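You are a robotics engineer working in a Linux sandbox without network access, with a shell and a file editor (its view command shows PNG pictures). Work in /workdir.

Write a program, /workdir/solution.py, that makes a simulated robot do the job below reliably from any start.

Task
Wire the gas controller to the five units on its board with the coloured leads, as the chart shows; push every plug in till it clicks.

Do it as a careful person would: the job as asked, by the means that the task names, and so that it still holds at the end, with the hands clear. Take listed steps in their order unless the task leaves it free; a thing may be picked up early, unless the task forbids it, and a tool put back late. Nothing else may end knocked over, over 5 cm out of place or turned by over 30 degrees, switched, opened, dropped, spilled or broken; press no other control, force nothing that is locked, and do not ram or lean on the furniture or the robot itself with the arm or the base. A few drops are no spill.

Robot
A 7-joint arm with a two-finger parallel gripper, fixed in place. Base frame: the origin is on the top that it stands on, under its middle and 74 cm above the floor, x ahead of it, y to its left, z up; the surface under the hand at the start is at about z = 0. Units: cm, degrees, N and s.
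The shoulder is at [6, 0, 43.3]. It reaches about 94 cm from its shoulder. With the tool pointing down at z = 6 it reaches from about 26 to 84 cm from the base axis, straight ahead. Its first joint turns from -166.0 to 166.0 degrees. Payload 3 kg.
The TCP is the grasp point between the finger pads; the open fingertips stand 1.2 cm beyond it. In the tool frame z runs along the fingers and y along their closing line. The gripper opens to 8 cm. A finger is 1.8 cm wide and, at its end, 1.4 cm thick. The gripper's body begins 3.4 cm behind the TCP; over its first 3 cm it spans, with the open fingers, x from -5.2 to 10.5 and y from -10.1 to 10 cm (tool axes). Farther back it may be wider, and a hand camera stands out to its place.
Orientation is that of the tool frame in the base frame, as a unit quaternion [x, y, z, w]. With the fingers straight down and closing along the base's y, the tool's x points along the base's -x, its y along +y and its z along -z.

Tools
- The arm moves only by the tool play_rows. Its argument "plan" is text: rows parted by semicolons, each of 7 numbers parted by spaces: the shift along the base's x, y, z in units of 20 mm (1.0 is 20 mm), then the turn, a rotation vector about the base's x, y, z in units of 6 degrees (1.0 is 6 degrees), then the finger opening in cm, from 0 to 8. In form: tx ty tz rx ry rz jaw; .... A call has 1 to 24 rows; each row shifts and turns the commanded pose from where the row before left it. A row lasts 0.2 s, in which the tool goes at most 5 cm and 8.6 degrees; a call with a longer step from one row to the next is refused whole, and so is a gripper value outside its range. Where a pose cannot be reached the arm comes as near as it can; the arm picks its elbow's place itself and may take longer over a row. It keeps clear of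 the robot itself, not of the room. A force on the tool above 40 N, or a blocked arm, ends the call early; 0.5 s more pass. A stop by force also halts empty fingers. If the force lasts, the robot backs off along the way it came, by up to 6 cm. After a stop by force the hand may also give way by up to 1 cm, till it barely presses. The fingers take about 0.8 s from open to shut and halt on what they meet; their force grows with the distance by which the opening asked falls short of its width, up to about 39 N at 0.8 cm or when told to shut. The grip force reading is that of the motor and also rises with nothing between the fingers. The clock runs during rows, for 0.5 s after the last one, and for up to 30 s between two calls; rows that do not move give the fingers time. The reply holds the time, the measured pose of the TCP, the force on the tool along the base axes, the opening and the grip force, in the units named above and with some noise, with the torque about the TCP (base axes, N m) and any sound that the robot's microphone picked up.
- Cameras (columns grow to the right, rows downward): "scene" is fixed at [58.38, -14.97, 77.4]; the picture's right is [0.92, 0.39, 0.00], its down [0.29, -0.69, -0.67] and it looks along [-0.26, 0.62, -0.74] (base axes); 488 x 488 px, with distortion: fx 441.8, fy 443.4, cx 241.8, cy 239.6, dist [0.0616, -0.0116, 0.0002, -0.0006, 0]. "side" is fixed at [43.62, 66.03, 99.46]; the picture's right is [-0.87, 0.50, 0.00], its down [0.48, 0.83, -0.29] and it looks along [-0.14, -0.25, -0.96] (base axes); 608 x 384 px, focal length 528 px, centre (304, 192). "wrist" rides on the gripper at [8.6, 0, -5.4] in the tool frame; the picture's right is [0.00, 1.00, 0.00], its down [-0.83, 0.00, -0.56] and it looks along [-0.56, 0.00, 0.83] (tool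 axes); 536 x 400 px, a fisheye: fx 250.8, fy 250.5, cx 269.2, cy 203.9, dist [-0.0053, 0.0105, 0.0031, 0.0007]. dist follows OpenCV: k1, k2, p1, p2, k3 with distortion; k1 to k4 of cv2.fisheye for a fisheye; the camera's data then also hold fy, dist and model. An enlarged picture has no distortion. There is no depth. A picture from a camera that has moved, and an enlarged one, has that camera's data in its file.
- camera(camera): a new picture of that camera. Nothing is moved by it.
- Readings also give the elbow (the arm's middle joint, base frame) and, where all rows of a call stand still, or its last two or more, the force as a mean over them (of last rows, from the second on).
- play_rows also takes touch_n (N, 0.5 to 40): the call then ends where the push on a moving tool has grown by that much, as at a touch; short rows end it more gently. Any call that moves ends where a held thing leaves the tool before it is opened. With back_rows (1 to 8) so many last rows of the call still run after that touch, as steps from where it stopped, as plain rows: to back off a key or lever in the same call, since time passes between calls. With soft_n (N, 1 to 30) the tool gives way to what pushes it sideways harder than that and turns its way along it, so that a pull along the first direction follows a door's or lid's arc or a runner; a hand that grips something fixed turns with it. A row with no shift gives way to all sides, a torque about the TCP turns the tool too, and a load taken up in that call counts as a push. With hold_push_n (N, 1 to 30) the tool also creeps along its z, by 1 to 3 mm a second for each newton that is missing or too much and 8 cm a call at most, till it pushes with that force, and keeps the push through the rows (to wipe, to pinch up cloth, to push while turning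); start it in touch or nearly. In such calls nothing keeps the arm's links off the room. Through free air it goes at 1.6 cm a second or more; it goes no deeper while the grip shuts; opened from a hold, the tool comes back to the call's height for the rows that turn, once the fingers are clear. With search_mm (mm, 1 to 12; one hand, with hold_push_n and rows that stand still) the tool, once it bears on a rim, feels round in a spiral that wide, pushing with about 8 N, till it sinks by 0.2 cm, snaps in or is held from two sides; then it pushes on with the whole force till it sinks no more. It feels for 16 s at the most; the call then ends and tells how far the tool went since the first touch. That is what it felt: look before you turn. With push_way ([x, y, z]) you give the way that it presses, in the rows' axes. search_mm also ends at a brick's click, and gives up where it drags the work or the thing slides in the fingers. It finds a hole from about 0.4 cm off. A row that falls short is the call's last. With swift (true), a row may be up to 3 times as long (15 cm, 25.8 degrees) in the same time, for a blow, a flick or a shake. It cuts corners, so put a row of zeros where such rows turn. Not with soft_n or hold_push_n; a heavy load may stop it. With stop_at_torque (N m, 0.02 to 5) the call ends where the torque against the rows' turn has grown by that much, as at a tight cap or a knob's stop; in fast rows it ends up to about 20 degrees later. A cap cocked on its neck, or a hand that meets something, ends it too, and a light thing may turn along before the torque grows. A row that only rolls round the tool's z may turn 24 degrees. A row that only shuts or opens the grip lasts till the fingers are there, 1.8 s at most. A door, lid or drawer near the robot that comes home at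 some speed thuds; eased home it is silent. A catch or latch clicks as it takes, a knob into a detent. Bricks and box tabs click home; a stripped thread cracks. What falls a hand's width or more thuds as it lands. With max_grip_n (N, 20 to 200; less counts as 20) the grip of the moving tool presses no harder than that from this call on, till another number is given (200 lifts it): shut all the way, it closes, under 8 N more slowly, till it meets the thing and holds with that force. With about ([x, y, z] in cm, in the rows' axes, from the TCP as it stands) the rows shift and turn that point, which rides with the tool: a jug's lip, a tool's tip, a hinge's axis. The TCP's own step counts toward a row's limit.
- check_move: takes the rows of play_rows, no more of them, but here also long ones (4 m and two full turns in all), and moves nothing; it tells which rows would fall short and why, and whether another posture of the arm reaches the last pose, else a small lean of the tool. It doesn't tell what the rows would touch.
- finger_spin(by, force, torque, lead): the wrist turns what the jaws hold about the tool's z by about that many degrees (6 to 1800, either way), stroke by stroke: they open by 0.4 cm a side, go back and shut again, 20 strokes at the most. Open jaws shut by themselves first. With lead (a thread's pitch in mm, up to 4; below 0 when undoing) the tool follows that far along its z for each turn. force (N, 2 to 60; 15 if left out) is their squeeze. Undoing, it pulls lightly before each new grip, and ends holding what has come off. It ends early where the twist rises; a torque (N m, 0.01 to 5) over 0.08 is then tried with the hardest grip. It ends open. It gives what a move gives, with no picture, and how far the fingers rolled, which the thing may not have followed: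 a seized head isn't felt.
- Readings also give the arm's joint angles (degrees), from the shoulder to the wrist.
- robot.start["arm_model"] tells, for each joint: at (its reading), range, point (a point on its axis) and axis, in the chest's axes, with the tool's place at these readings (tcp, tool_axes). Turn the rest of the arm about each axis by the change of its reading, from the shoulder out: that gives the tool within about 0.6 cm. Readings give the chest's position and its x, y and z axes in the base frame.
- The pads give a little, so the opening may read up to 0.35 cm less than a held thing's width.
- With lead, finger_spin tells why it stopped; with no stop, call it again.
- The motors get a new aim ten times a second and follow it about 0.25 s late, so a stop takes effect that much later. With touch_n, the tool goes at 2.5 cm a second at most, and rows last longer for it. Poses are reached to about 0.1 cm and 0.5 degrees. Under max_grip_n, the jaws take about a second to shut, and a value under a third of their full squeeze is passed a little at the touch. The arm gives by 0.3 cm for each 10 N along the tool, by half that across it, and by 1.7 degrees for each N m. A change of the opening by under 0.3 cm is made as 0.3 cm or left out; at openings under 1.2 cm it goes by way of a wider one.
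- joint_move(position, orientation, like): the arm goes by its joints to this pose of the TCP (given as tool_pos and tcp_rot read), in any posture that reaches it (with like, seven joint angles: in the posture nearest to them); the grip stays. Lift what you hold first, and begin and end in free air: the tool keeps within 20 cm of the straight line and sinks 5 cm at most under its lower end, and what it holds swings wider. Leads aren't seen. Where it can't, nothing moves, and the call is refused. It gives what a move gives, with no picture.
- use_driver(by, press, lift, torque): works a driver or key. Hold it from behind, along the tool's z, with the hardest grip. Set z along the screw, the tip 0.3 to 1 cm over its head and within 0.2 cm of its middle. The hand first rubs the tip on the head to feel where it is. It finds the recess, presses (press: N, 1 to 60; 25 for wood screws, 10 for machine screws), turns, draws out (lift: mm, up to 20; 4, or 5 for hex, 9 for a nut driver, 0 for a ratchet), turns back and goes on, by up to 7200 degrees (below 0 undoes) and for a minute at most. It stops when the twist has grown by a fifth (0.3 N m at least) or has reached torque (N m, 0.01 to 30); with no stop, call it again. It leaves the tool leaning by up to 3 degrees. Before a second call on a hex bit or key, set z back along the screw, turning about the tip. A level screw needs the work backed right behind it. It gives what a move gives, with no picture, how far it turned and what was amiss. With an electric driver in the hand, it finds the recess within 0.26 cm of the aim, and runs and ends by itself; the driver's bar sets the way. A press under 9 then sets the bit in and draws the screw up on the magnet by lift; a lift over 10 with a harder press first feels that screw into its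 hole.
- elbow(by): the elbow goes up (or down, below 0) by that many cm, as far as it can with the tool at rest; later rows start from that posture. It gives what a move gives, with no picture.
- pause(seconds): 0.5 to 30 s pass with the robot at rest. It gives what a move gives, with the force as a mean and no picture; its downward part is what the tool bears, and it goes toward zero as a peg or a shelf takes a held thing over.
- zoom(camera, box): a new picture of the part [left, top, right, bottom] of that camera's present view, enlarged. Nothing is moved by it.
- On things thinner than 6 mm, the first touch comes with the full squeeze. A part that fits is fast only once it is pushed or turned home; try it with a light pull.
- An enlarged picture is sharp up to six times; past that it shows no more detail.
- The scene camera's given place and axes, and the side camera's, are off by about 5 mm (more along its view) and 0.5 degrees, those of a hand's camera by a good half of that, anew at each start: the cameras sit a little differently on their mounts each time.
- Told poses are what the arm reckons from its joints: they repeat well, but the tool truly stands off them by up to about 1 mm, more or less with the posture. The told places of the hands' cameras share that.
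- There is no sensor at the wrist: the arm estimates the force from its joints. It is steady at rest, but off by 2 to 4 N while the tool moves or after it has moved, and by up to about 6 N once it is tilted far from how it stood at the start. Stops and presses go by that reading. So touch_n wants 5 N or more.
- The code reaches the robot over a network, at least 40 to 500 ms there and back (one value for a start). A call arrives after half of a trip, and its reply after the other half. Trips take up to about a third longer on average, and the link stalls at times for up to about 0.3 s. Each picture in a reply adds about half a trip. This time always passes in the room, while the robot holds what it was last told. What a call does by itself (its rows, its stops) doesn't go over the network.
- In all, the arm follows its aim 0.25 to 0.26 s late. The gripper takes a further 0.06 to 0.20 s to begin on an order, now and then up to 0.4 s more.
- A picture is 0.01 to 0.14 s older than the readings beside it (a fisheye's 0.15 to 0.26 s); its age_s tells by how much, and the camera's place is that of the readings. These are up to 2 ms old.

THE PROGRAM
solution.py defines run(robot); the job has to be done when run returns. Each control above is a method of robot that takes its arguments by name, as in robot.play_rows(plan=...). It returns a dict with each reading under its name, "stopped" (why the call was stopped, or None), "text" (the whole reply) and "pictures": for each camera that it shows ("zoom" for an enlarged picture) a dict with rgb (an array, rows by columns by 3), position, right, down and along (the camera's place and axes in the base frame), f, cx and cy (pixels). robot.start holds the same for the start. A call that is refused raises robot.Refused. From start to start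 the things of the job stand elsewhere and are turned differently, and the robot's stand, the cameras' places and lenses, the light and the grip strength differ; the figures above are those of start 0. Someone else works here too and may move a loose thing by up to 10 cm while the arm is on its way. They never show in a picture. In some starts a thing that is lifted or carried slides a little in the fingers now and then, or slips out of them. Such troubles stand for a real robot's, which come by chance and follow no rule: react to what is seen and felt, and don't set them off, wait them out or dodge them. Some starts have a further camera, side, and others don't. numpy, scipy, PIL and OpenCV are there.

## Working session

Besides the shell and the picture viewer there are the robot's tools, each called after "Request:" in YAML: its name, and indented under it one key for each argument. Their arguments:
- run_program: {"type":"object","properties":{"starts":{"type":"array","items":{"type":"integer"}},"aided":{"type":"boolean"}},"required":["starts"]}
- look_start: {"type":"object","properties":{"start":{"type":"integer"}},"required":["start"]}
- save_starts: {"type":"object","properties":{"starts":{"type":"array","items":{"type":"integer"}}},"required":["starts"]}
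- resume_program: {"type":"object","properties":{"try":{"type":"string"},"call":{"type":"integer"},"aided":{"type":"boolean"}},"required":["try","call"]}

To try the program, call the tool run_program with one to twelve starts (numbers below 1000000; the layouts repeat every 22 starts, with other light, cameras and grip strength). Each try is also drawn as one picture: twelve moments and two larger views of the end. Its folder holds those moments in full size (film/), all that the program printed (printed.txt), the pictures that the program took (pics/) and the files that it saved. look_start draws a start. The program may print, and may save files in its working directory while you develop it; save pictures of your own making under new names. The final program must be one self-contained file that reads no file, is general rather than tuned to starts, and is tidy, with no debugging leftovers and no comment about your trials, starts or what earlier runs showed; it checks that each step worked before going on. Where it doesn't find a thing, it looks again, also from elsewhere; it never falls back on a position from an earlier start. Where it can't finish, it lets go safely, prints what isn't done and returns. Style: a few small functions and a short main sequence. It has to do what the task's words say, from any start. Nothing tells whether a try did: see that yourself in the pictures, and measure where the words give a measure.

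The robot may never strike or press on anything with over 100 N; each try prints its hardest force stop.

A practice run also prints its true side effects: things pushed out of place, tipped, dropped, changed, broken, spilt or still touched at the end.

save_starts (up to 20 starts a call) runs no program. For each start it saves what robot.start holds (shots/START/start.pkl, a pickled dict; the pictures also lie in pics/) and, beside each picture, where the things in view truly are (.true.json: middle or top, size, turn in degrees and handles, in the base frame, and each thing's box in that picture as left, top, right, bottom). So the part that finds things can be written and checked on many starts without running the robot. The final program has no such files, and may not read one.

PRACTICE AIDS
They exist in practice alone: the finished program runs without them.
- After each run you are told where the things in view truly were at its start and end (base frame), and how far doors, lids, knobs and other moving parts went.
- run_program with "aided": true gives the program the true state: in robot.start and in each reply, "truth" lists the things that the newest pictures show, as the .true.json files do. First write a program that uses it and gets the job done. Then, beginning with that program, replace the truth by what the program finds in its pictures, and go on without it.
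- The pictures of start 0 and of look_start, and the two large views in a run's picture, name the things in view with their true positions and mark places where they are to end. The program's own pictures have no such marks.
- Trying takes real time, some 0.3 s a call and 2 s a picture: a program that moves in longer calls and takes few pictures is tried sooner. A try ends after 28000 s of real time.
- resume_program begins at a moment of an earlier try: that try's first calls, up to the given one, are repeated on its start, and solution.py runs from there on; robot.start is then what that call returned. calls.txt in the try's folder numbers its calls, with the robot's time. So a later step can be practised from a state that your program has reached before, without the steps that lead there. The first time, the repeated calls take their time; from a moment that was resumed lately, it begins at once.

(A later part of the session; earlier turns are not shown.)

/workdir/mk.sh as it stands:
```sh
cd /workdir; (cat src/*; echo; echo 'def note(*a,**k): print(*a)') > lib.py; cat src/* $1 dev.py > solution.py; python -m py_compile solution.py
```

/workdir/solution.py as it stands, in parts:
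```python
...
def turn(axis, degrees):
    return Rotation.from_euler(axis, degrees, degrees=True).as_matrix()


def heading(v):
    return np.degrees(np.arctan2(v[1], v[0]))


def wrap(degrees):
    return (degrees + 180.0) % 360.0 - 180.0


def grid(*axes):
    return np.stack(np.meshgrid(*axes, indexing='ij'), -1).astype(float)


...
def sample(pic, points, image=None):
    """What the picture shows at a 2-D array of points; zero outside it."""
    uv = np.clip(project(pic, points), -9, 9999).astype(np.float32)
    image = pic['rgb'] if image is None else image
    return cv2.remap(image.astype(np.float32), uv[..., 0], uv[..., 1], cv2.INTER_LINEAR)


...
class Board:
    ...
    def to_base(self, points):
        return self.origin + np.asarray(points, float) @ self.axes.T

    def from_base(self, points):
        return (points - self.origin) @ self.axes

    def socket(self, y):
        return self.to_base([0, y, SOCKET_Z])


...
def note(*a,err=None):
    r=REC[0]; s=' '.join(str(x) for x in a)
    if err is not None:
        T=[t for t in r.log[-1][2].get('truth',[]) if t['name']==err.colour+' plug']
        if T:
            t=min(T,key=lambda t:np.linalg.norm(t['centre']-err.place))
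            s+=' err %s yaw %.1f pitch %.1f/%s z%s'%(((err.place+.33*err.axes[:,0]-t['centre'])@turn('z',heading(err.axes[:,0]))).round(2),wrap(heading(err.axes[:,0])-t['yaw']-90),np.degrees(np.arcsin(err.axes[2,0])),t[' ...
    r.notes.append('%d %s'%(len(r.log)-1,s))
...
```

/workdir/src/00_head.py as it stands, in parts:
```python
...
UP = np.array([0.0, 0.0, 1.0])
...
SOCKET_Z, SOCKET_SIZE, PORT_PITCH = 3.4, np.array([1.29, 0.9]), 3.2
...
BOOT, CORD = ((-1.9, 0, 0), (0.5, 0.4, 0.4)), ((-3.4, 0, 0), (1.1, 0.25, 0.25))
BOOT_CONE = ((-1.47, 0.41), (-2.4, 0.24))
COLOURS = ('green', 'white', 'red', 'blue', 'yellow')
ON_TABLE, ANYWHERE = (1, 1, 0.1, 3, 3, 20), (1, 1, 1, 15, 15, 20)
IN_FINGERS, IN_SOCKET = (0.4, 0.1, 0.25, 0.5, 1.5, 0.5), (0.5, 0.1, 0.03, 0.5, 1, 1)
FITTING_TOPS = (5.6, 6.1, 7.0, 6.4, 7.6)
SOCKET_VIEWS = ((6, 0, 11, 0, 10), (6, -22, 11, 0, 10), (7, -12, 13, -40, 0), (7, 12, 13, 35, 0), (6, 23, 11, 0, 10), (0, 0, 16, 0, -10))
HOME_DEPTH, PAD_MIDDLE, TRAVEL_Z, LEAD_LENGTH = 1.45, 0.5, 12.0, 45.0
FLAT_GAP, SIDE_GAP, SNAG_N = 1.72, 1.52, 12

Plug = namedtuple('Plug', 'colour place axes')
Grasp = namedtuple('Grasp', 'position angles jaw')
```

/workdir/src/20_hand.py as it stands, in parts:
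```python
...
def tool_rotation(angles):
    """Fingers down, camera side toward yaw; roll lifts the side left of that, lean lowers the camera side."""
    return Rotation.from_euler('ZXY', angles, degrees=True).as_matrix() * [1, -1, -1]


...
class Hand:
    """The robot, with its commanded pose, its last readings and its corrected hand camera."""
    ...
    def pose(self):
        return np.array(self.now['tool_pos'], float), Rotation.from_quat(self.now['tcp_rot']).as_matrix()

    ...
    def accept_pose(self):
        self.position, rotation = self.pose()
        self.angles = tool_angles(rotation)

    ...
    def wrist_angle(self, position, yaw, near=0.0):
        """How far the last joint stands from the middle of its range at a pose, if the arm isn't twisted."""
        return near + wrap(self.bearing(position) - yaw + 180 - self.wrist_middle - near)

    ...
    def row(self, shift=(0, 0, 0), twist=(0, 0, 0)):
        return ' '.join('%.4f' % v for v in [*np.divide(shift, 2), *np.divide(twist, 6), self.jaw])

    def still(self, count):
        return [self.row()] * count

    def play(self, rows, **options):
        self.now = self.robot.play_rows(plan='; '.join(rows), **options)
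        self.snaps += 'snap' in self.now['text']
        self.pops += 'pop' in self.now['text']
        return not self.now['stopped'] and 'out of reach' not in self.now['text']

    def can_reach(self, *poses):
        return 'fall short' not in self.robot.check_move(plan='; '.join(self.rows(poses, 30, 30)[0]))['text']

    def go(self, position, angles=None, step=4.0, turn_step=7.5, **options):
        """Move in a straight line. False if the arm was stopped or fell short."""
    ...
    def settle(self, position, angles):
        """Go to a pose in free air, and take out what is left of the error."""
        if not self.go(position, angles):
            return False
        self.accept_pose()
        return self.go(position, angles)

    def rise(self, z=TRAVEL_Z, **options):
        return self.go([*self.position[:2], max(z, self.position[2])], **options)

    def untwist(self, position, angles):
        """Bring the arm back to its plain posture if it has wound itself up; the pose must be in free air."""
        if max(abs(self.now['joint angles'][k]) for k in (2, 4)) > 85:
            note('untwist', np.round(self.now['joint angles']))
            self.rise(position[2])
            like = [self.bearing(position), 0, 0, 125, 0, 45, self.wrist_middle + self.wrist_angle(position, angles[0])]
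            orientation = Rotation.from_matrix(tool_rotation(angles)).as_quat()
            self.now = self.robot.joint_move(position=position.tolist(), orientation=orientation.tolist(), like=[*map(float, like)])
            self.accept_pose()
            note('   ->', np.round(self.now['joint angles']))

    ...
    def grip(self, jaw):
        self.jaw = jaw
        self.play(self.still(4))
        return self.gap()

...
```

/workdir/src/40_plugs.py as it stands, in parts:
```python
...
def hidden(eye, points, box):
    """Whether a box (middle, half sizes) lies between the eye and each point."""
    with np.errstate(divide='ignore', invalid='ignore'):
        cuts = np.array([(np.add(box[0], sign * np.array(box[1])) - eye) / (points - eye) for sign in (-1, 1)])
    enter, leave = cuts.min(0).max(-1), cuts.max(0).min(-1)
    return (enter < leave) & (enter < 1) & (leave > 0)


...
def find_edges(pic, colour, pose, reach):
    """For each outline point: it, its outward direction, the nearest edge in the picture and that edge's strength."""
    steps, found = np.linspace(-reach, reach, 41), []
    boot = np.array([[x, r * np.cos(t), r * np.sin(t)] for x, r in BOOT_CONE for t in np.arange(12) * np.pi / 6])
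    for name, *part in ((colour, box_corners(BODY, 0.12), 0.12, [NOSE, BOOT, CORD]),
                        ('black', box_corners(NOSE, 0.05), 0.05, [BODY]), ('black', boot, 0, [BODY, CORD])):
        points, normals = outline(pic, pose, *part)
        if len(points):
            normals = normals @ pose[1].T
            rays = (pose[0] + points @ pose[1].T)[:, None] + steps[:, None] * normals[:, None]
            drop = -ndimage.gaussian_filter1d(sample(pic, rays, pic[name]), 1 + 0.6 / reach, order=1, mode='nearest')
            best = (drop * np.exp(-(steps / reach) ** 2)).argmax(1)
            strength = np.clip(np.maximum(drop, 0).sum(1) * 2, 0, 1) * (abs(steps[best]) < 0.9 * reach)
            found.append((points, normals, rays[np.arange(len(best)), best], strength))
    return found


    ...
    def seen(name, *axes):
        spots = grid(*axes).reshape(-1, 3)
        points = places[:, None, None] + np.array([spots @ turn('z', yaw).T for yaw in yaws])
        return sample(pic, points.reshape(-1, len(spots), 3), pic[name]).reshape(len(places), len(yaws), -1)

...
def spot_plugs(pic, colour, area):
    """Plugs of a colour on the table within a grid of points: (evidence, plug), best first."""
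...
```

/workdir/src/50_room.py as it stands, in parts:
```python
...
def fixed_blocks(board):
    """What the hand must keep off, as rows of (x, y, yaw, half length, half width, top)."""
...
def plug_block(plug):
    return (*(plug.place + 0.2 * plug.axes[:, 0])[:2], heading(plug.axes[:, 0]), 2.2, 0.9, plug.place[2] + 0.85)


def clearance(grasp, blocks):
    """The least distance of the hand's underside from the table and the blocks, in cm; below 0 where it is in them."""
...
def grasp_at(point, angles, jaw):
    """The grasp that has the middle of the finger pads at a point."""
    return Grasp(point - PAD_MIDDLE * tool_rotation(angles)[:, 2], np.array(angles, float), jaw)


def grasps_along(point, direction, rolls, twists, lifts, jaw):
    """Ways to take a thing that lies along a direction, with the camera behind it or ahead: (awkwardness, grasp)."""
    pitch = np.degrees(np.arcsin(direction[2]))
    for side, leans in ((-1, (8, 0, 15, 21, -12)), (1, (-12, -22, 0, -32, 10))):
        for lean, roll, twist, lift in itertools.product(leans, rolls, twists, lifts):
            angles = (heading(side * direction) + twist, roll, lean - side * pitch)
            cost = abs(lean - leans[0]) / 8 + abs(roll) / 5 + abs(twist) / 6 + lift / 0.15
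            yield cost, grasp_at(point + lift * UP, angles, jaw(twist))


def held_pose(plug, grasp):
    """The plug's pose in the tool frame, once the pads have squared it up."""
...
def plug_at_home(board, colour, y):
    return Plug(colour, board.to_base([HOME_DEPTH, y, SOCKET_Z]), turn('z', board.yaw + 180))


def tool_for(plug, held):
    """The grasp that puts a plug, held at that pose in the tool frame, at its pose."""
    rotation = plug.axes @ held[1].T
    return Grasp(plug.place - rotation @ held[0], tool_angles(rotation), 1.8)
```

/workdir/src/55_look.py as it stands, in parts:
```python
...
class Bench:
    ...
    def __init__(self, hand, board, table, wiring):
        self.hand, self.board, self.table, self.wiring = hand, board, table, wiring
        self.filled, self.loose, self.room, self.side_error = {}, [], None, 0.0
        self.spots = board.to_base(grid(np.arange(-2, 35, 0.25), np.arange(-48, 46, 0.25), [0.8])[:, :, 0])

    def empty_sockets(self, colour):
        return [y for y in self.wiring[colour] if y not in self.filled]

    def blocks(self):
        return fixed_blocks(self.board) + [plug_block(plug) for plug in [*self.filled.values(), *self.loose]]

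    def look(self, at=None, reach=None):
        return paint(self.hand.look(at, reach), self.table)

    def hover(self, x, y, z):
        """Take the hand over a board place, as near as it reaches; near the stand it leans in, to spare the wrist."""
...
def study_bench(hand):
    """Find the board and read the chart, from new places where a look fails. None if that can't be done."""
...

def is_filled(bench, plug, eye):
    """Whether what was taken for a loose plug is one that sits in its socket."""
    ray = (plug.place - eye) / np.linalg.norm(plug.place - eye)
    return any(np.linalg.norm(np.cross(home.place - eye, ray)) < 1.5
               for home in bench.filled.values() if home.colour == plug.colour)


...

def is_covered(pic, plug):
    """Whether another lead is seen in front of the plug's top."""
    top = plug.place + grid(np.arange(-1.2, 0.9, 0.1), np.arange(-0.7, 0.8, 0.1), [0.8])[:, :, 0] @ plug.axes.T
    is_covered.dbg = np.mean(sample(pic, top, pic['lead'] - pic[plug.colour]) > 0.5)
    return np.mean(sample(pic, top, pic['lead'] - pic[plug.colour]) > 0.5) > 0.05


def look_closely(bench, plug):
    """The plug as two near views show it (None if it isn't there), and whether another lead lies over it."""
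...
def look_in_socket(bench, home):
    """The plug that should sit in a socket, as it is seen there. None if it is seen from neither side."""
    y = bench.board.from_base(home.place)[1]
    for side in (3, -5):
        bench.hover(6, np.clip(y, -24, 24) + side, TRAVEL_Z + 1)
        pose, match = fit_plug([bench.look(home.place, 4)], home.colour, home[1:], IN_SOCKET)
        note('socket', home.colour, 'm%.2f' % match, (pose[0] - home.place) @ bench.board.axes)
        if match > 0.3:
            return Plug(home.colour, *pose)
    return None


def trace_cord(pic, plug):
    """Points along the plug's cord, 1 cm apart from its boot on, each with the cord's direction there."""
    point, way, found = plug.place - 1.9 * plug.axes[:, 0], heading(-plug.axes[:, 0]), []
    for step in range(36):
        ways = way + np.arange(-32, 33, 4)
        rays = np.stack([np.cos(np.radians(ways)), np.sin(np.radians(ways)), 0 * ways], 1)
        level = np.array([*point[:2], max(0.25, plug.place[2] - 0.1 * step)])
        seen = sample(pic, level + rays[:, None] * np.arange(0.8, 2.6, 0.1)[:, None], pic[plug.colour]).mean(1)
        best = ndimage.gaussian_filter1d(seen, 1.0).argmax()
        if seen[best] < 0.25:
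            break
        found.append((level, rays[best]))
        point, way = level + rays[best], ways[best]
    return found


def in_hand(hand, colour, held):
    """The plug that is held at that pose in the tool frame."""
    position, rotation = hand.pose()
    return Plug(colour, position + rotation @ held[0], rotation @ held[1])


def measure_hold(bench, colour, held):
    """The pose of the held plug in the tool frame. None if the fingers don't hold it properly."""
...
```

```bash
cd /workdir && rm -rf src_v2 && cp -r src src_v2 && python - <<'E'
import re
def sub(f,a,b):
    s=open(f).read(); assert s.count(a)==1,(f,a,s.count(a)); open(f,'w').write(s.replace(a,b))
def between(f,a,b,new):
    s=open(f).read(); i=s.index(a); j=s.index(b,i) if b else len(s); open(f,'w').write(s[:i]+new+s[j:])
H='src/00_head.py'
sub(H,'((-1.47, 0.41), (-2.4, 0.24))','((-1.47, 0.43), (-2.4, 0.24))')
sub(H,'(0.4, 0.1, 0.25, 0.5, 1.5, 0.5)','(0.4, 0.1, 0.2, 0.5, 4, 0.5)')
sub(H,'1.45, 0.5, 12.0, 45.0','1.45, 0.5, 12.0, 46.5')
sub(H,"FLAT_GAP, SIDE_GAP, SNAG_N = 1.72, 1.52, 12\n","""FLAT_GAP, SIDE_GAP, SNAG_N = 1.72, 1.52, 12
SURVEY_VIEWS = ((20, 0, 17, 0.25), (16, 4, 19, 0.25), (24, -4, 19, 0.12))
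OPEN_FINGERS = (((0, -6, -3), (1.2, 2.5, 4.5)), ((0, 6, -3), (1.2, 2.5, 4.5)))
NUDGES = ((0, 0), (0.1, 0.35), (-0.1, -0.35))
""")
sub(H,"Grasp = namedtuple('Grasp', 'position angles jaw')\n","Grasp = namedtuple('Grasp', 'position angles jaw')\nCordPoint = namedtuple('CordPoint', 'length place way pic')\n")
F='src/20_hand.py'
sub(F,"        if max(abs(self.now['joint angles'][k]) for k in (2, 4)) > 85:\n","        joints = self.now['joint angles']\n        if abs(joints[2]) > 60 or abs(joints[4]) > 85 or joints[5] < 0:\n")
sub(F,"self.rows(poses, 30, 30)","self.rows(poses, 40, 45)")
F='src/40_plugs.py'
sub(F,"""            drop = -ndimage.gaussian_filter1d(sample(pic, rays, pic[name]), 1 + 0.6 / reach, order=1, mode='nearest')
            best = (drop * np.exp(-(steps / reach) ** 2)).argmax(1)
""","""            inside = sample(pic, rays, pic[name])
            drop = -ndimage.gaussian_filter1d(inside, 1 + 0.6 / reach, order=1, mode='nearest')
            change = ndimage.gaussian_filter1d(np.log(sample(pic, rays) + 12), 1, axis=1, order=1, mode='nearest')
            sharp = np.minimum(np.linalg.norm(change, axis=2), 0.1) * np.maximum.accumulate(inside, 1) * (colour != 'white')
            best = ((drop + 3 * sharp) * np.exp(-(steps / reach) ** 2)).argmax(1)
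""")
F='src/50_room.py'
sub(F,"(8, 0, 15, 21, -12)","(8, 0, 15, -6, 21, -12)")
F='src/55_look.py'
sub(F,"""        self.filled, self.loose, self.room, self.side_error = {}, [], None, 0.0
        self.spots = board.to_base(grid(np.arange(-2, 35, 0.25), np.arange(-48, 46, 0.25), [0.8])[:, :, 0])
""","""        self.filled, self.unclicked, self.loose, self.phantoms, self.side_error = {}, set(), [], [], 0.0
        self.spots = board.to_base(grid(np.arange(-2, 35, 0.25), np.arange(-48, 46, 0.25), [0.8])[:, :, 0])
        self.clutter = {colour: np.zeros(self.spots.shape[:2]) for colour in COLOURS}
""")
sub(F,"""    def blocks(self):
""","""    def known_plugs(self, colour):
        return [plug for plug in [*self.filled.values(), *self.loose] if plug.colour == colour]

    def blocks(self):
""")
between(F,"def is_filled(","def is_covered(",'''def is_mistaken(bench, plug, pic):
    """Whether what was taken for a loose plug is one that sits in its socket, or one of the hand's own fingers."""
    eye, (position, rotation) = pic['position'], pic['pose']
    ray = (plug.place - eye) / np.linalg.norm(plug.place - eye)
    return (any(home.colour == plug.colour and np.linalg.norm(np.cross(home.place - eye, ray)) < 1.5 for home in bench.filled.values())
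            or any(hidden((eye - position) @ rotation, (plug.place - position) @ rotation, box) for box in OPEN_FINGERS))


def sweep(bench, x, y, z):
    """Look over the table from a board place and from either side of it; note where the leads lie and give the plugs seen."""
    along, stops, found = bench.board.from_base(bench.spots[0])[:, 1], y + np.array([-22, 0, 22]), []
    for stop in stops[::1 if bench.board.from_base(bench.hand.position)[1] < 0 else -1]:
        bench.hover(x, stop, z)
        pic = bench.look()
        farther = abs(along - stop) - abs(along - stops[:, None]).min(0)
        for colour in COLOURS:
            bench.clutter[colour][:, farther == 0] = sample(pic, bench.spots[:, farther == 0] - 0.5 * UP, pic[colour])
        for colour in filter(bench.empty_sockets, COLOURS):
            for evidence, plug in spot_plugs(pic, colour, bench.spots[:, farther < 10]):
                if not is_mistaken(bench, plug, pic):
                    found.append((evidence - 0.25 * sum(is_same(plug, other) for other in bench.phantoms), plug))
    return found


def is_same(plug, other):
    return plug.colour == other.colour and np.linalg.norm(plug.place - other.place) < 3


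def survey(bench):
    """Find the loose plugs, looking from further places while any is missing."""
    hand, found = bench.hand, []
    hand.jaw = 8
    hand.rise()
    hand.untwist(bench.board.to_base([22, -6, 32]), (bench.board.yaw, 0, 0))
    for *place, least in SURVEY_VIEWS:
        found, bench.loose = found + sweep(bench, *place), []
        for evidence, plug in sorted(found, key=lambda f: -f[0]):
            if evidence > least and len(bench.known_plugs(plug.colour)) < 2 and not any(is_same(plug, other) for other in bench.loose):
                bench.loose.append(plug)
        if len(bench.loose) + len(bench.filled) == 10:
            return
        note('short', len(bench.loose) + len(bench.filled))


''')
between(F,"def trace_cord(","def in_hand(",'''def trace_cord(bench, plug, length):
    """Follow a plug's cord from its boot, across other leads, for so many cm at most; gives the points where it is seen."""
    place, way, found = plug.place - 1.9 * plug.axes[:, 0], -plug.axes[:, 0], []
    for step in range(length):
        if step % 15 == 0:
            x, y, _ = bench.board.from_base(place + 6 * way)
            bench.hover(np.clip(x - 3, 9, 22), np.clip(y, -26, 24), 15)
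            pic = bench.look()
        place[2] = np.interp(step, [0, 4 + 2.5 * plug.place[2]], [plug.place[2], 0.25])
        ways = np.array([turn('z', heading(way) + bend)[:, 0] for bend in range(-32, 33, 4)])
        own, leads = (sample(pic, place + ways[:, None] * np.arange(0.8, 3.0, 0.1)[:, None], pic[name]).mean(1) for name in (plug.colour, 'lead'))
        best = (ndimage.gaussian_filter1d(own + 0.3 * (leads - own), 1.0) - 0.005 * abs(np.arange(-8, 9))).argmax()
        way = ways[best]
        if own[best] > 0.25:
            found.append(CordPoint(step, place, way, pic))
        elif step > 4 + (found[-1].length if found else 0):
            break
        place = place + way
    return found


''')
E
cat > src/60_act.py <<'E'


# ---------------------------------------------------------------- choosing a grasp

def first_possible(hand, options, blocks):
    """Of the options (awkwardness, grasp, later grasps...), the best that the hand has room and reach for, or None."""
    def awkwardness(option):
        wrists = np.array([hand.wrist_angle(grasp.position, grasp.angles[0]) for grasp in option[1:]])
        return option[0] + np.maximum(abs(wrists[[0, -1]]) - 145, 0).sum() / 8 + max(np.ptp(wrists) - 220, 0) / 8

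    roomy = (option[1:] for option in sorted(options, key=awkwardness) if clearance(option[1], blocks) > 0.05)
    for grasps in itertools.islice(roomy, 60):
        if hand.can_reach(*[([*g.position[:2], z], g.angles) for g in grasps for z in (TRAVEL_Z, g.position[2], TRAVEL_Z)]):
            return grasps
    return None


def grasps_to_insert(bench, plug, y):
    """Grasps on the plug, each with its awkwardness and with the same grasp before the socket and at it."""
    home, blocks = plug_at_home(bench.board, plug.colour, y), fixed_blocks(bench.board)
    point, rolls = plug.place - 0.3 * plug.axes[:, 0] + 0.47 * UP, (0, 7, -7, 12, -12, 17, -17)
    for cost, grasp in grasps_along(point, plug.axes[:, 0], rolls, (0, 15, -15), (0, 0.2), lambda twist: 2.7 + abs(twist) / 40):
        end = tool_for(home, held_pose(plug, grasp))
        if clearance(end, blocks) > 0.1:
            yield cost, grasp, end._replace(position=end.position + 2.8 * bench.board.axes[:, 0]), end


def cord_grasps(colour, cord):
    """Grasps on a cord, each with its awkwardness: best near the plug and where the fingers meet no other lead."""
    for (length, place, way, pic), twist in itertools.product(cord, (0, 25, -25, 50, -50)):
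        jaw = 1.8 + 1.7 * np.tan(np.radians(abs(twist)))
        patch = grid(np.arange(-1.1, 1.2, 0.2), np.linspace(-1, 1, 41) * (jaw / 2 + 1.6), [0, 1.5]).reshape(12, -1, 3)
        points = place + patch @ turn('z', heading(way) + twist).T
        others = np.mean(sample(pic, points, pic['lead'] - pic[colour]) > 0.6)
        for cost, grasp in grasps_along(place + 0.58 * UP, -way, (0, 10, -10), (twist,), (0,), lambda _: jaw):
            yield cost + length / 2 + 150 * others, grasp


def rolling_grasps(bench, plug, way):
    """Pairs of grasps on the end faces of a plug on its side; from the first to the second it tips onto a broad face."""
    for side, leans in itertools.product((1, -1), ((22, -44), (-44, 22))):
        angles = [np.array([heading(plug.axes[:, 0]) + 90 * side, 0, lean]) for lean in leans]
        grasps = [grasp_at([*plug.place[:2], z] - 1.45 * tool_rotation(a)[:, 2], a, 4.0) for a, z in zip(angles, (0.9, 1.1))]
        over_board = abs(wrap(angles[0][0] - bench.board.yaw)) < 60
        if clearance(grasps[1], bench.blocks()) > 0.05:
            yield 2 * (leans[0] < 0) + 3 * over_board + 6 * (side * leans[0] * way < 0), *grasps


# ---------------------------------------------------------------- moving leads

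def pick(hand, grasp, jaw=0):
    """Go down to the grasp and shut the fingers; gives their gap, 0 if the way was barred."""
    hand.jaw = grasp.jaw
    if not (hand.go([*grasp.position[:2], TRAVEL_Z], grasp.angles) and hand.settle(grasp.position + 2.5 * UP, grasp.angles)):
        return 0
    if not hand.go(grasp.position, step=0.3, touch_n=8):
        if hand.position[2] > grasp.position[2] + 0.45:
            return 0
        hand.go(hand.position + 0.1 * UP)
    return hand.grip(jaw)


def let_go(hand, jaw=3.0):
    """Open the fingers a little and draw them up; where a cord has caught on the hand, give way to it first."""
    hand.grip(jaw)
    hand.go(hand.position + 2.5 * UP, step=0.6)
    for _ in range(3):
        if hand.rise(step=1, touch_n=SNAG_N):
            return
        hand.go(hand.position + 4 * turn('z', heading(hand.force()))[:, 0] - UP, step=1, touch_n=SNAG_N)


def carry(hand, position, angles):
    """Take the held lead over a place at travelling height. False if its cord catches or it slips out."""
    hand.rise(step=1, touch_n=SNAG_N)
    if not hand.now['stopped']:
        hand.go([*position[:2], TRAVEL_Z], angles, step=1.5, touch_n=SNAG_N)
    return not hand.now['stopped']


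def free_spot(bench, plug, least):
    """A pose for the plug, at least so far off, that is clear of the other leads and draws its own lead nearly straight."""
    spots, others = bench.spots, bench.known_plugs(plug.colour)
    anchor = others[0].place if others else plug.place - LEAD_LENGTH * plug.axes[:, 0]
    slack = LEAD_LENGTH - 3.5 * (len(bench.empty_sockets(plug.colour)) == 1) - np.linalg.norm(spots - anchor, axis=-1)
    distance, reach = (np.linalg.norm(spots - place, axis=-1) for place in (plug.place, bench.hand.shoulder))
    x, y, _ = np.moveaxis(bench.board.from_base(spots), -1, 0)
    faults = [least - distance, -2 * slack, 0.3 * slack, 14 - x, x - 24, -30 - y, y - 26, 36 - reach, (reach - 68) / 2]
    room = 0.25 * ndimage.distance_transform_edt(sum(bench.clutter[colour] for colour in COLOURS if colour != plug.colour) < 0.5)
    score = 1.5 * np.minimum(room, 3.5) - 0.05 * distance - np.maximum(faults, 0).sum(0)
    spot = spots[np.unravel_index(score.argmax(), score.shape)]
    return Plug(plug.colour, spot, turn('z', heading(spot - anchor)))


def set_down(bench, plug, grasp, least=0):
    """Lay the held lead out with its plug on an open place, or else where it lay; gives the plug's pose there."""
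    hand, spot = bench.hand, free_spot(bench, plug, least)
    target = tool_for(spot, held_pose(plug, grasp))
    note('lay', bench.board.from_base(plug.place), '->', bench.board.from_base(spot.place), round(wrap(target.angles[0] - grasp.angles[0])))
    if not carry(hand, target.position, target.angles):
        spot, target = plug, grasp
        carry(hand, target.position, target.angles)
    hand.go([*hand.position[:2], target.position[2] + 2], step=1, touch_n=SNAG_N)
    hand.go([*hand.position[:2], target.position[2] + 0.2], step=0.3, touch_n=8)
    let_go(hand)
    return spot


def shift(bench, colour, cord, blocks):
    """Take a lead by its cord, draw its plug from under what lies on it, and lay it out on an open place."""
    hand = bench.hand
    found = first_possible(hand, cord_grasps(colour, cord), blocks)
    if not found:
        note('shift: no hold', len(cord))
        return
    hold = min(cord, key=lambda point: np.linalg.norm((point.place - found[0].position)[:2]))
    gap = pick(hand, found[0])
    note('shift', hold.length, len(cord), found[0].angles - [bench.board.yaw, 0, 0], 'gap', gap)
    if gap < 0.15:
        return let_go(hand, found[0].jaw)
    hand.go(hand.position + 2.5 * UP, step=1)
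    hand.go(hand.position + 4 * hold.way + 2 * UP, step=1, touch_n=SNAG_N)
    plug = Plug(colour, hold.place - (hold.length + 1.9) * hold.way + 0.4 * UP, turn('z', heading(-hold.way)))
    set_down(bench, plug, found[0], least=5)


def fetch(bench, colour):
    """Follow a lead from its one known plug, and bring the end that isn't seen onto an open place."""
    for plug in bench.known_plugs(colour)[:1]:
        cord = [CordPoint(44 - length, place, -way, pic) for length, place, way, pic in trace_cord(bench, plug, 43)]
        note('fetch', len(cord), cord and (cord[-1].length, bench.board.from_base(cord[-1].place)))
        shift(bench, colour, [point for point in cord if point.length < 25 and bench.board.from_base(point.place)[0] < 31], bench.blocks())


def turn_over(bench, plug, way):
    """Take a plug that lies on its side by its ends and tip it, one way or the other, onto a broad face."""
    hand, (plug, _) = bench.hand, look_closely(bench, plug)
    found = plug and first_possible(hand, rolling_grasps(bench, plug, way), bench.blocks())
    note('turn over', found and [g.angles for g in found], err=plug)
    if found:
        start, end = found
        gap = pick(hand, start)
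        note('  ends', gap, hand.force(), hand.pose()[0] - start.position)
        if gap > 2 and hand.go(hand.position + UP, step=0.5) and hand.go(end.position + UP, end.angles, turn_step=5):
            note('  rolled', hand.gap())
            hand.go(end.position, step=0.3, touch_n=8)
        let_go(hand, start.jaw + 0.4)


def take(bench, plug, y):
    """Grasp a plug, and nothing with it, so that it can go into a socket, and lift it; gives the grasp or None."""
    hand = bench.hand
    found = first_possible(hand, grasps_to_insert(bench, plug, y), bench.blocks())
    if not found:
        note('nograsp')
        return None
    gap = pick(hand, found[0])
    grasp = Grasp(hand.pose()[0], found[0].angles, gap)
    taken = in_hand(hand, plug.colour, held_pose(plug, grasp))
    bad = not 1.3 < gap < 2.0 or is_covered(bench.look(taken.place, 2.8), taken)
    note('grasp', grasp.angles - [bench.board.yaw, 0, 0], 'gap', gap, hand.force(), 'cover %.2f' % is_covered.dbg, 'BAD' * int(bad))
    if bad:
        let_go(hand, found[0].jaw)
        return None
    hand.go(hand.position + 2.5 * UP, step=1)
    hand.go([*(hand.position - 1.5 * plug.axes[:, 0])[:2], TRAVEL_Z], step=1, touch_n=SNAG_N)
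    return grasp


# ---------------------------------------------------------------- plugging in

def line_up(bench, y, end, nudge):
    """Bring the held plug's nose just before its socket, wide of a neighbouring plug until the finger is beside that."""
    hand, (out, along, _) = bench.hand, bench.board.axes.T
    dodge = 0.3 * along * sum(np.sign(y - other) for other in bench.filled if abs(y - other) < 1.5 * PORT_PITCH)
    start = end.position + 1.9 * out + dodge + (bench.side_error + nudge[0]) * along + nudge[1] * UP
    if not (carry(hand, start, end.angles) and hand.go(start + 3 * UP, end.angles, step=1, touch_n=SNAG_N)
            and hand.go(start, step=0.5, touch_n=SNAG_N) and hand.settle(start, end.angles)):
        note(' blocked', hand.force(), (hand.pose()[0] - start) @ bench.board.axes)
        return False
    hand.go(start - 0.6 * out, step=0.3, touch_n=8)
    hand.go(hand.position - dodge, step=0.3)
    return hand.gap() > SIDE_GAP


def rock(hand, nose, axis, swing):
    """Rock the held plug to and fro about its nose."""
    rows = [hand.row(twist=share * swing * axis) for share in (0.5, 0.5, 0, -1, -1, 0, 0.5, 0.5, 0, 0)]
    hand.play(rows, about=nose.tolist())


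def push_in(bench, end, held):
    """Feel the held plug into its socket, then press and rock it until it clicks. False if it didn't find the socket."""
    hand, (out, along, _) = bench.hand, bench.board.axes.T
    snaps, rest = hand.snaps, hand.force()
    nose = tool_rotation(end.angles) @ (held[0] + 2 * held[1][:, 0])
    hand.play(hand.still(10), hold_push_n=30, push_way=(-out).tolist(), search_mm=4)
    hand.accept_pose()
    note(' push', (hand.pose()[0] - end.position) @ bench.board.axes, hand.snaps - snaps, np.round(hand.now['joint angles']))
    if hand.snaps == snaps and (hand.position - end.position) @ out > 0.55:
        hand.go(hand.position + 1.3 * out, step=0.5)
        return False
    for force, axis, swing in ((16, along, 1.5), (22, along, 3), (24, UP, 2)):
        for _ in range(3):
            missing = force - (hand.force() - rest) @ out
            if missing > 3:
                hand.go(hand.position - out * min(missing / 24, 0.7), step=0.3)
        rock(hand, nose, axis, swing)
        note(' rock', (hand.pose()[0] - end.position) @ bench.board.axes, hand.force() - rest, hand.snaps - snaps)
        if hand.snaps > snaps:
            bench.side_error += ((hand.pose()[0] - end.position) @ along - bench.side_error) / min(len(bench.filled) + 1, 3)
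            break
    hand.go(hand.pose()[0])
    return True


def insert(bench, colour, y, held):
    """Carry the held plug to a socket, checking over the bare table how it is held, and push it in. False if it isn't in."""
    hand, home = bench.hand, plug_at_home(bench.board, colour, y)
    over_table, angles = bench.board.to_base([13, np.clip(y, -22, 22), 0]), (tool_for(home, held).angles[0], 0, -12)
    for nudge in NUDGES:
        held = carry(hand, over_table, angles) and measure_hold(bench, colour, held)
        if not held or not -0.6 < (held[0] @ held[1])[0] < 1.2:
            return False
        end = tool_for(home, held)
        if line_up(bench, y, end, nudge) and push_in(bench, end, held):
            return True
    return False


def press_home(bench, plug):
    """Push a plug that sits in its socket from behind, with a finger on either side of its cord. True if it clicked."""
    hand, snaps, (out, along, _) = bench.hand, bench.hand.snaps, bench.board.axes.T
    options = grasps_along(plug.place + 2.8 * out + 0.2 * UP, -out, (0,), (0,), (0,), lambda _: 2.0)
    found = first_possible(hand, options, fixed_blocks(bench.board))
    if found and pick(hand, found[0], jaw=1.0):
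        wiggle = [hand.row(0.1 * share * way) for way in (UP, along) for share in (1, 0, -1, -1, 0, 1)]
        hand.play(hand.still(10) + wiggle, hold_push_n=30, push_way=(-out).tolist())
        hand.accept_pose()
        note(' press', (hand.position - found[0].position) @ bench.board.axes, hand.force(), hand.gap(), hand.snaps - snaps)
        hand.go(found[0].position, step=0.5)
    let_go(hand, 2.0)
    return hand.snaps > snaps


def check_socket(bench, colour, y, doubtful=False):
    """Look whether a plug sits in the socket, and press it home if it stands out or hasn't clicked. False if there is none."""
    home = plug_at_home(bench.board, colour, y)
    plug = look_in_socket(bench, home)
    if plug is None:
        bench.filled.pop(y, None)
        return False
    bench.filled[y] = home
    if (doubtful or y in bench.unclicked or np.linalg.norm(plug.place - home.place) > 0.35) and press_home(bench, plug):
        bench.unclicked.discard(y)
    return True


def connect(bench, plug, y, attempt):
    """Put a loose plug into a socket, or else leave it better placed for the next attempt."""
    hand, snaps, (seen, covered) = bench.hand, bench.hand.snaps, look_closely(bench, plug)
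    if seen is None:
        note('not there', look_closely.dbg[1])
        return bench.phantoms.append(plug)
    note('close', seen.colour, 'm%.2f' % look_closely.dbg[1], 'covered' * int(covered), err=seen)
    grasp = None if covered and attempt % 3 < 2 else take(bench, seen, y)
    if grasp is None:
        shift(bench, seen.colour, trace_cord(bench, seen, 15), bench.blocks() + [plug_block(seen)])
    elif abs(hand.gap() - SIDE_GAP) < 0.1:
        turn_over(bench, set_down(bench, seen, grasp), (-1) ** attempt)
    elif insert(bench, seen.colour, y, held_pose(seen, grasp)):
        let_go(hand, 2.1)
        bench.filled[y] = plug_at_home(bench.board, seen.colour, y)
        bench.unclicked.discard(y)
        if hand.snaps == snaps:
            bench.unclicked.add(y)
            check_socket(bench, seen.colour, y)
    elif hand.gap() > 0.2:
        set_down(bench, seen, grasp)
E
cat > src/70_main.py <<'E'


# ---------------------------------------------------------------- the job

def next_socket(bench, attempts):
    """The lead and socket to do next: from the board outward, port beside port, each lead's unit before its port.

    What has given trouble is put off.
    """
    def order(colour, y):
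        port = next(place for place in bench.wiring[colour] if place in bench.board.ports)
        if len(bench.empty_sockets(colour)) == 1:
            return 0
        out = np.mean([bench.board.from_base(plug.place)[0] for plug in bench.known_plugs(colour)] or [50])
        apart = not any(abs(port - other) < 1.5 * PORT_PITCH for other in bench.filled)
        return 10 + out + 20 * apart + 80 * (y == port)

    return min(((colour, y) for colour in COLOURS for y in bench.empty_sockets(colour)),
               key=lambda socket: order(*socket) + 3 * attempts[socket[1]] ** 2)


def plug_for(bench, colour, y):
    """Take the plug for a socket off the list of loose ones: the plug farther along the board goes to the socket farther along."""
    sockets, plugs = bench.empty_sockets(colour), [plug for plug in bench.loose if plug.colour == colour]
    along = [bench.board.from_base(plug.place)[1] for plug in plugs]
    middle = np.mean(along if len(plugs) == 2 else sockets)
    plug = next((plug for plug, place in zip(plugs, along) if y == sockets[-1 if place > middle else 0]), None)
    bench.loose = [other for other in bench.loose if other is not plug]
    return plug


def wire_up(bench):
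    """Connect plug after plug, with a fresh look before each, until all are seen to be home."""
    hand, attempts = bench.hand, Counter()
    for _ in range(MOST_TURNS):
        survey(bench)
        note('loose', *['%s(%.0f,%.0f)' % (p.colour[0], *bench.board.from_base(p.place)[:2]) for p in bench.loose],
             '' if len(bench.loose) + len(bench.filled) == 10 else 'MISSING')
        colour, y = next_socket(bench, attempts)
        note('== %s to %.0f' % (colour, y), attempts[y])
        plug, pops = plug_for(bench, colour, y), hand.pops
        if plug:
            connect(bench, plug, y, attempts[y])
        elif not check_socket(bench, colour, y, doubtful=True):
            fetch(bench, colour)
        attempts[y] += 1
        if len(bench.filled) == 10 or hand.pops > pops:
            for y, home in sorted(bench.filled.items()):
                check_socket(bench, home.colour, y, doubtful=hand.pops > pops)
        if len(bench.filled) == 10:
            return


def clear_away(hand):
    """Put down what may still be held, and take the hand well up."""
    if hand.jaw == 0 and hand.gap() > 0.2:
        hand.go([*hand.position[:2], 2.0], step=0.5, touch_n=8)
        let_go(hand)
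    hand.rise(26)


def run(robot):
    hand, bench = Hand(robot), None
    try:
        bench = study_bench(hand)
        if bench:
            note('board', bench.board.origin, round(bench.board.yaw, 2), hand.mount_error)
            wire_up(bench)
    except robot.Refused as refusal:
        print('The robot refused a move:', refusal)
    clear_away(hand)
    missing = [colour for colour in COLOURS if bench is None or bench.empty_sockets(colour) or bench.unclicked & {*bench.wiring[colour]}]
    print('Not done: these leads are not fully connected: ' + ', '.join(missing) if missing else 'All five leads are connected.')
E
sed -i 's/^FLAT_GAP, SIDE_GAP, SNAG_N = 1.72, 1.52, 12/FLAT_GAP, SIDE_GAP, SNAG_N, MOST_TURNS = 1.72, 1.52, 12, 30/' src/00_head.py
python - <<'E'
s=open('/workdir/src/55_look.py').read()
s=s.replace("""    y = bench.board.from_base(home.place)[1]
    for side in (3, -5):""","""    y, bench.hand.jaw = bench.board.from_base(home.place)[1], 8
    for side in (3, -5):""")
open('/workdir/src/55_look.py','w').write(s)
E
sh mk.sh; python -m pyflakes solution.py 2>/dev/null | head; cat x6.py | head -30
```

```text
def resumed(robot,origin,yaw,err):
    robot.start={**robot.start,'pictures':robot.camera(camera='wrist')['pictures'],'arm_model':{'point':[[6,0,0]],'range':[[-209,119]]*7}}
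    hand=Hand(robot); hand.mount_error=np.array(err); board=Board(origin,yaw); board.units=[-25.5,-16.5,15,22.5,30]; board.ports=[-6.4,-3.2,0,3.2,6.4]
    hand.rise(); hand.go(board.to_base([22,4,18]),(yaw,0,0))
    return Bench(hand,board,table_colour([hand.look()]),{})
def tell(robot,tag,name,near,cam='wrist'):
    robot.camera(camera=cam); T=[t for t in robot.log[-1][2]['truth'] if t['name']==name+' plug']
    t=min(T,key=lambda t:np.linalg.norm(t['centre']-near)); note(tag,t['centre'],t['foot_top_z'],t['tilt'],t['yaw']); return np.array(t['centre'])
def run(robot):
    bench=resumed(robot,(50.12,-19.97,0),-89.65,[0.19,-0.23,0.13,0.02,-0.17,-0.13]); hand,board=bench.hand,bench.board
    plug=Plug('yellow',np.array([59.6,-39.8,.8]),np.eye(3))
    def T(tag):
        hand.look(hand.position-UP,4); t=min([t for t in robot.log[-1][2]['truth'] if t['name']=='yellow plug'],key=lambda t:np.linalg.norm(t['centre']-plug.place))
        note(tag,t['centre'],t['foot_top_z'],t['tilt'],t['yaw'],'hand',hand.pose()[0],hand.force(),hand.gap()); return np.array(t['centre'])
    for way in (1,-1):
        hand.jaw=8
        plug,_=look_closely(bench,plug); yaw=heading(plug.axes[:,0])+180; side=way*turn('z',yaw)[:,1]
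        top=np.array([*plug.place[:2],1.8+1.2])-1.7*side
        hand.jaw=.8; hand.go(top+9*UP,(yaw,0,0)); hand.settle(top+.6*UP,(yaw,0,0)); T('over')
        hand.go(top-.3*UP,step=.3); T('press')
        for part in ((5,12,20,30),(40,50,60,70,80,90)):
            poses=[(top+side*(1.6*(1-np.cos(t))+1.8*np.sin(t))+UP*(1.8*np.cos(t)+1.6*np.sin(t)-1.8-.3),hand.angles) for t in np.radians(part)]
            rows,_=hand.rows(poses,.2,5); hand.play(rows+hand.still(2)); hand.position=poses[-1][0]; T('roll')
        hand.grip(2.15); T('spread')
        hand.go(hand.position-.8*UP,step=.3,touch_n=10); T('down')
        hand.grip(0); plug=plug._replace(place=T('grip'))
        let_go(hand,4); plug=plug._replace(place=T('left'))
```

```bash
cd /workdir && cat > x7.py <<'E'

def push_in(bench, end, held):
    hand, (out, along, _) = bench.hand, bench.board.axes.T
    snaps = hand.snaps
    hand.play(hand.still(10), hold_push_n=9, push_way=(-out).tolist(), search_mm=4)
    hand.accept_pose()
    note(' push', (hand.pose()[0] - end.position) @ bench.board.axes, hand.snaps - snaps, np.round(hand.now['joint angles']))
    if hand.snaps == snaps and (hand.position - end.position) @ out > 0.55:
        hand.go(hand.position + 1.3 * out, step=0.5)
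        return False
    return True
MOST_TURNS=14
E
sh mk.sh x7.py
```

```text
(no output)
```

Request:
run_program:
  starts: [1,4]
  aided: true

```text
start 1: the program ran to its end; ended at 1591 s after 827 calls; force stops 0; side effects: none; picture: runs/034_start1/film.png
truly, at the start (base frame, cm): white lead middle [35.1, 40.1, 0.3]; white plug middle [35.9, 16.2, 0.8], turned -179.0 degrees; white plug middle [32.0, 63.7, 0.8], turned 12.0 degrees; green lead middle [38.2, 51.5, 0.3]; green plug middle [44.5, 28.4, 0.8], turned -160.0 degrees; green plug middle [33.5, 75.0, 0.8], turned 13.0 degrees; blue lead middle [25.8, 44.1, 0.3]; blue plug middle [25.8, 20.2, 0.8], turned -180.0 degrees; blue plug middle [25.8, 68.0, 0.8], turned 0.0 degrees; red lead middle [30.1, 44.9, 0.3]; red plug middle [29.9, 21.0, 0.8], turned 179.0 degrees; red plug middle [30.4, 68.8, 0.8], turned 0.0 degrees; yellow lead middle [43.7, 49.2, 0.4]; yellow plug middle [37.3, 26.7, 0.8], turned 157.0 degrees; yellow plug middle [44.6, 72.9, 0.8], turned 2.0 degrees; wiring chart middle [-3.2, 48.9, 13.3], turned 92.0 degrees
truly, at the end (base frame, cm): white lead middle [37.2, 36.6, 0.3]; white plug middle [44.1, 14.3, 0.8], turned -164.0 degrees; white plug middle [34.6, 60.2, 0.8], turned 4.0 degrees; green lead middle [33.6, 32.8, 1.5]; green plug middle [21.1, 28.5, 3.4], turned 90.0 degrees; green plug middle [21.1, 38.6, 3.4], turned 90.0 degrees; blue lead middle [33.7, 53.5, 1.8]; blue plug middle [21.2, 48.1, 3.4], turned 87.0 degrees; blue plug middle [21.1, 60.0, 3.4], turned 91.0 degrees; red lead middle [32.1, 53.6, 1.7]; red plug middle [21.1, 45.0, 3.4], turned 90.0 degrees; red plug middle [21.1, 67.5, 3.4], turned 89.0 degrees; yellow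 lead middle [32.7, 62.8, 2.0]; yellow plug middle [21.1, 51.4, 3.4], turned 90.0 degrees; yellow plug middle [21.1, 75.0, 3.4], turned 90.0 degrees; wiring chart middle [-3.2, 48.9, 13.3], turned 92.0 degrees
Not done: these leads are not fully connected: white

start 4: the program ran to its end; ended at 1426 s after 720 calls; force stops 2, the hardest at 219 N; side effects: none; picture: runs/034_start4/film.png
truly, at the start (base frame, cm): white lead middle [56.8, -22.8, 0.4]; white plug middle [33.4, -23.2, 0.8], turned 99.0 degrees; white plug middle [80.4, -25.6, 0.8], turned -96.0 degrees; green lead middle [42.5, -44.2, 0.3]; green plug middle [18.6, -44.5, 0.8], turned 91.0 degrees; green plug middle [66.4, -44.0, 0.8], turned -89.0 degrees; blue lead middle [36.9, -22.6, 0.4]; blue plug middle [13.3, -19.0, 0.8], turned 77.0 degrees; blue plug middle [60.2, -28.0, 0.8], turned -110.0 degrees; red lead middle [50.5, -24.7, 0.4]; red plug middle [26.9, -23.9, 0.8], turned 81.0 degrees; red plug middle [73.9, -26.6, 0.8], turned -104.0 degrees; yellow lead middle [47.4, -33.1, 0.3]; yellow plug middle [23.9, -29.2, 0.8], turned 80.0 degrees; yellow plug middle [71.0, -37.1, 0.8], turned -99.0 degrees
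truly, at the end (base frame, cm): white lead middle [42.3, -32.4, 1.7]; white plug middle [19.7, -33.7, 0.8], turned -116.0 degrees; white plug middle [62.4, -22.5, 0.8], turned 130.0 degrees; green lead middle [38.0, -33.7, 2.4]; green plug middle [33.5, -21.1, 3.4], turned 0.0 degrees; green plug middle [43.6, -21.1, 3.4], turned 1.0 degrees; blue lead middle [54.2, -27.9, 1.7]; blue plug middle [53.1, -21.2, 3.4], turned -3.0 degrees; blue plug middle [65.0, -21.2, 3.4], turned 1.0 degrees; red lead middle [57.6, -27.6, 2.2]; red plug middle [50.0, -21.1, 3.4], turned -1.0 degrees; red plug middle [72.5, -21.1, 3.4], turned 0.0 degrees; yellow lead middle [63.4, -29.5, 3.0]; yellow plug middle [56.4, -21.1, 3.4], turned -1.0 degrees; yellow plug middle [79.9, -21.2, 3.4], turned -1.0 degrees
Not done: these leads are not fully connected: white
```

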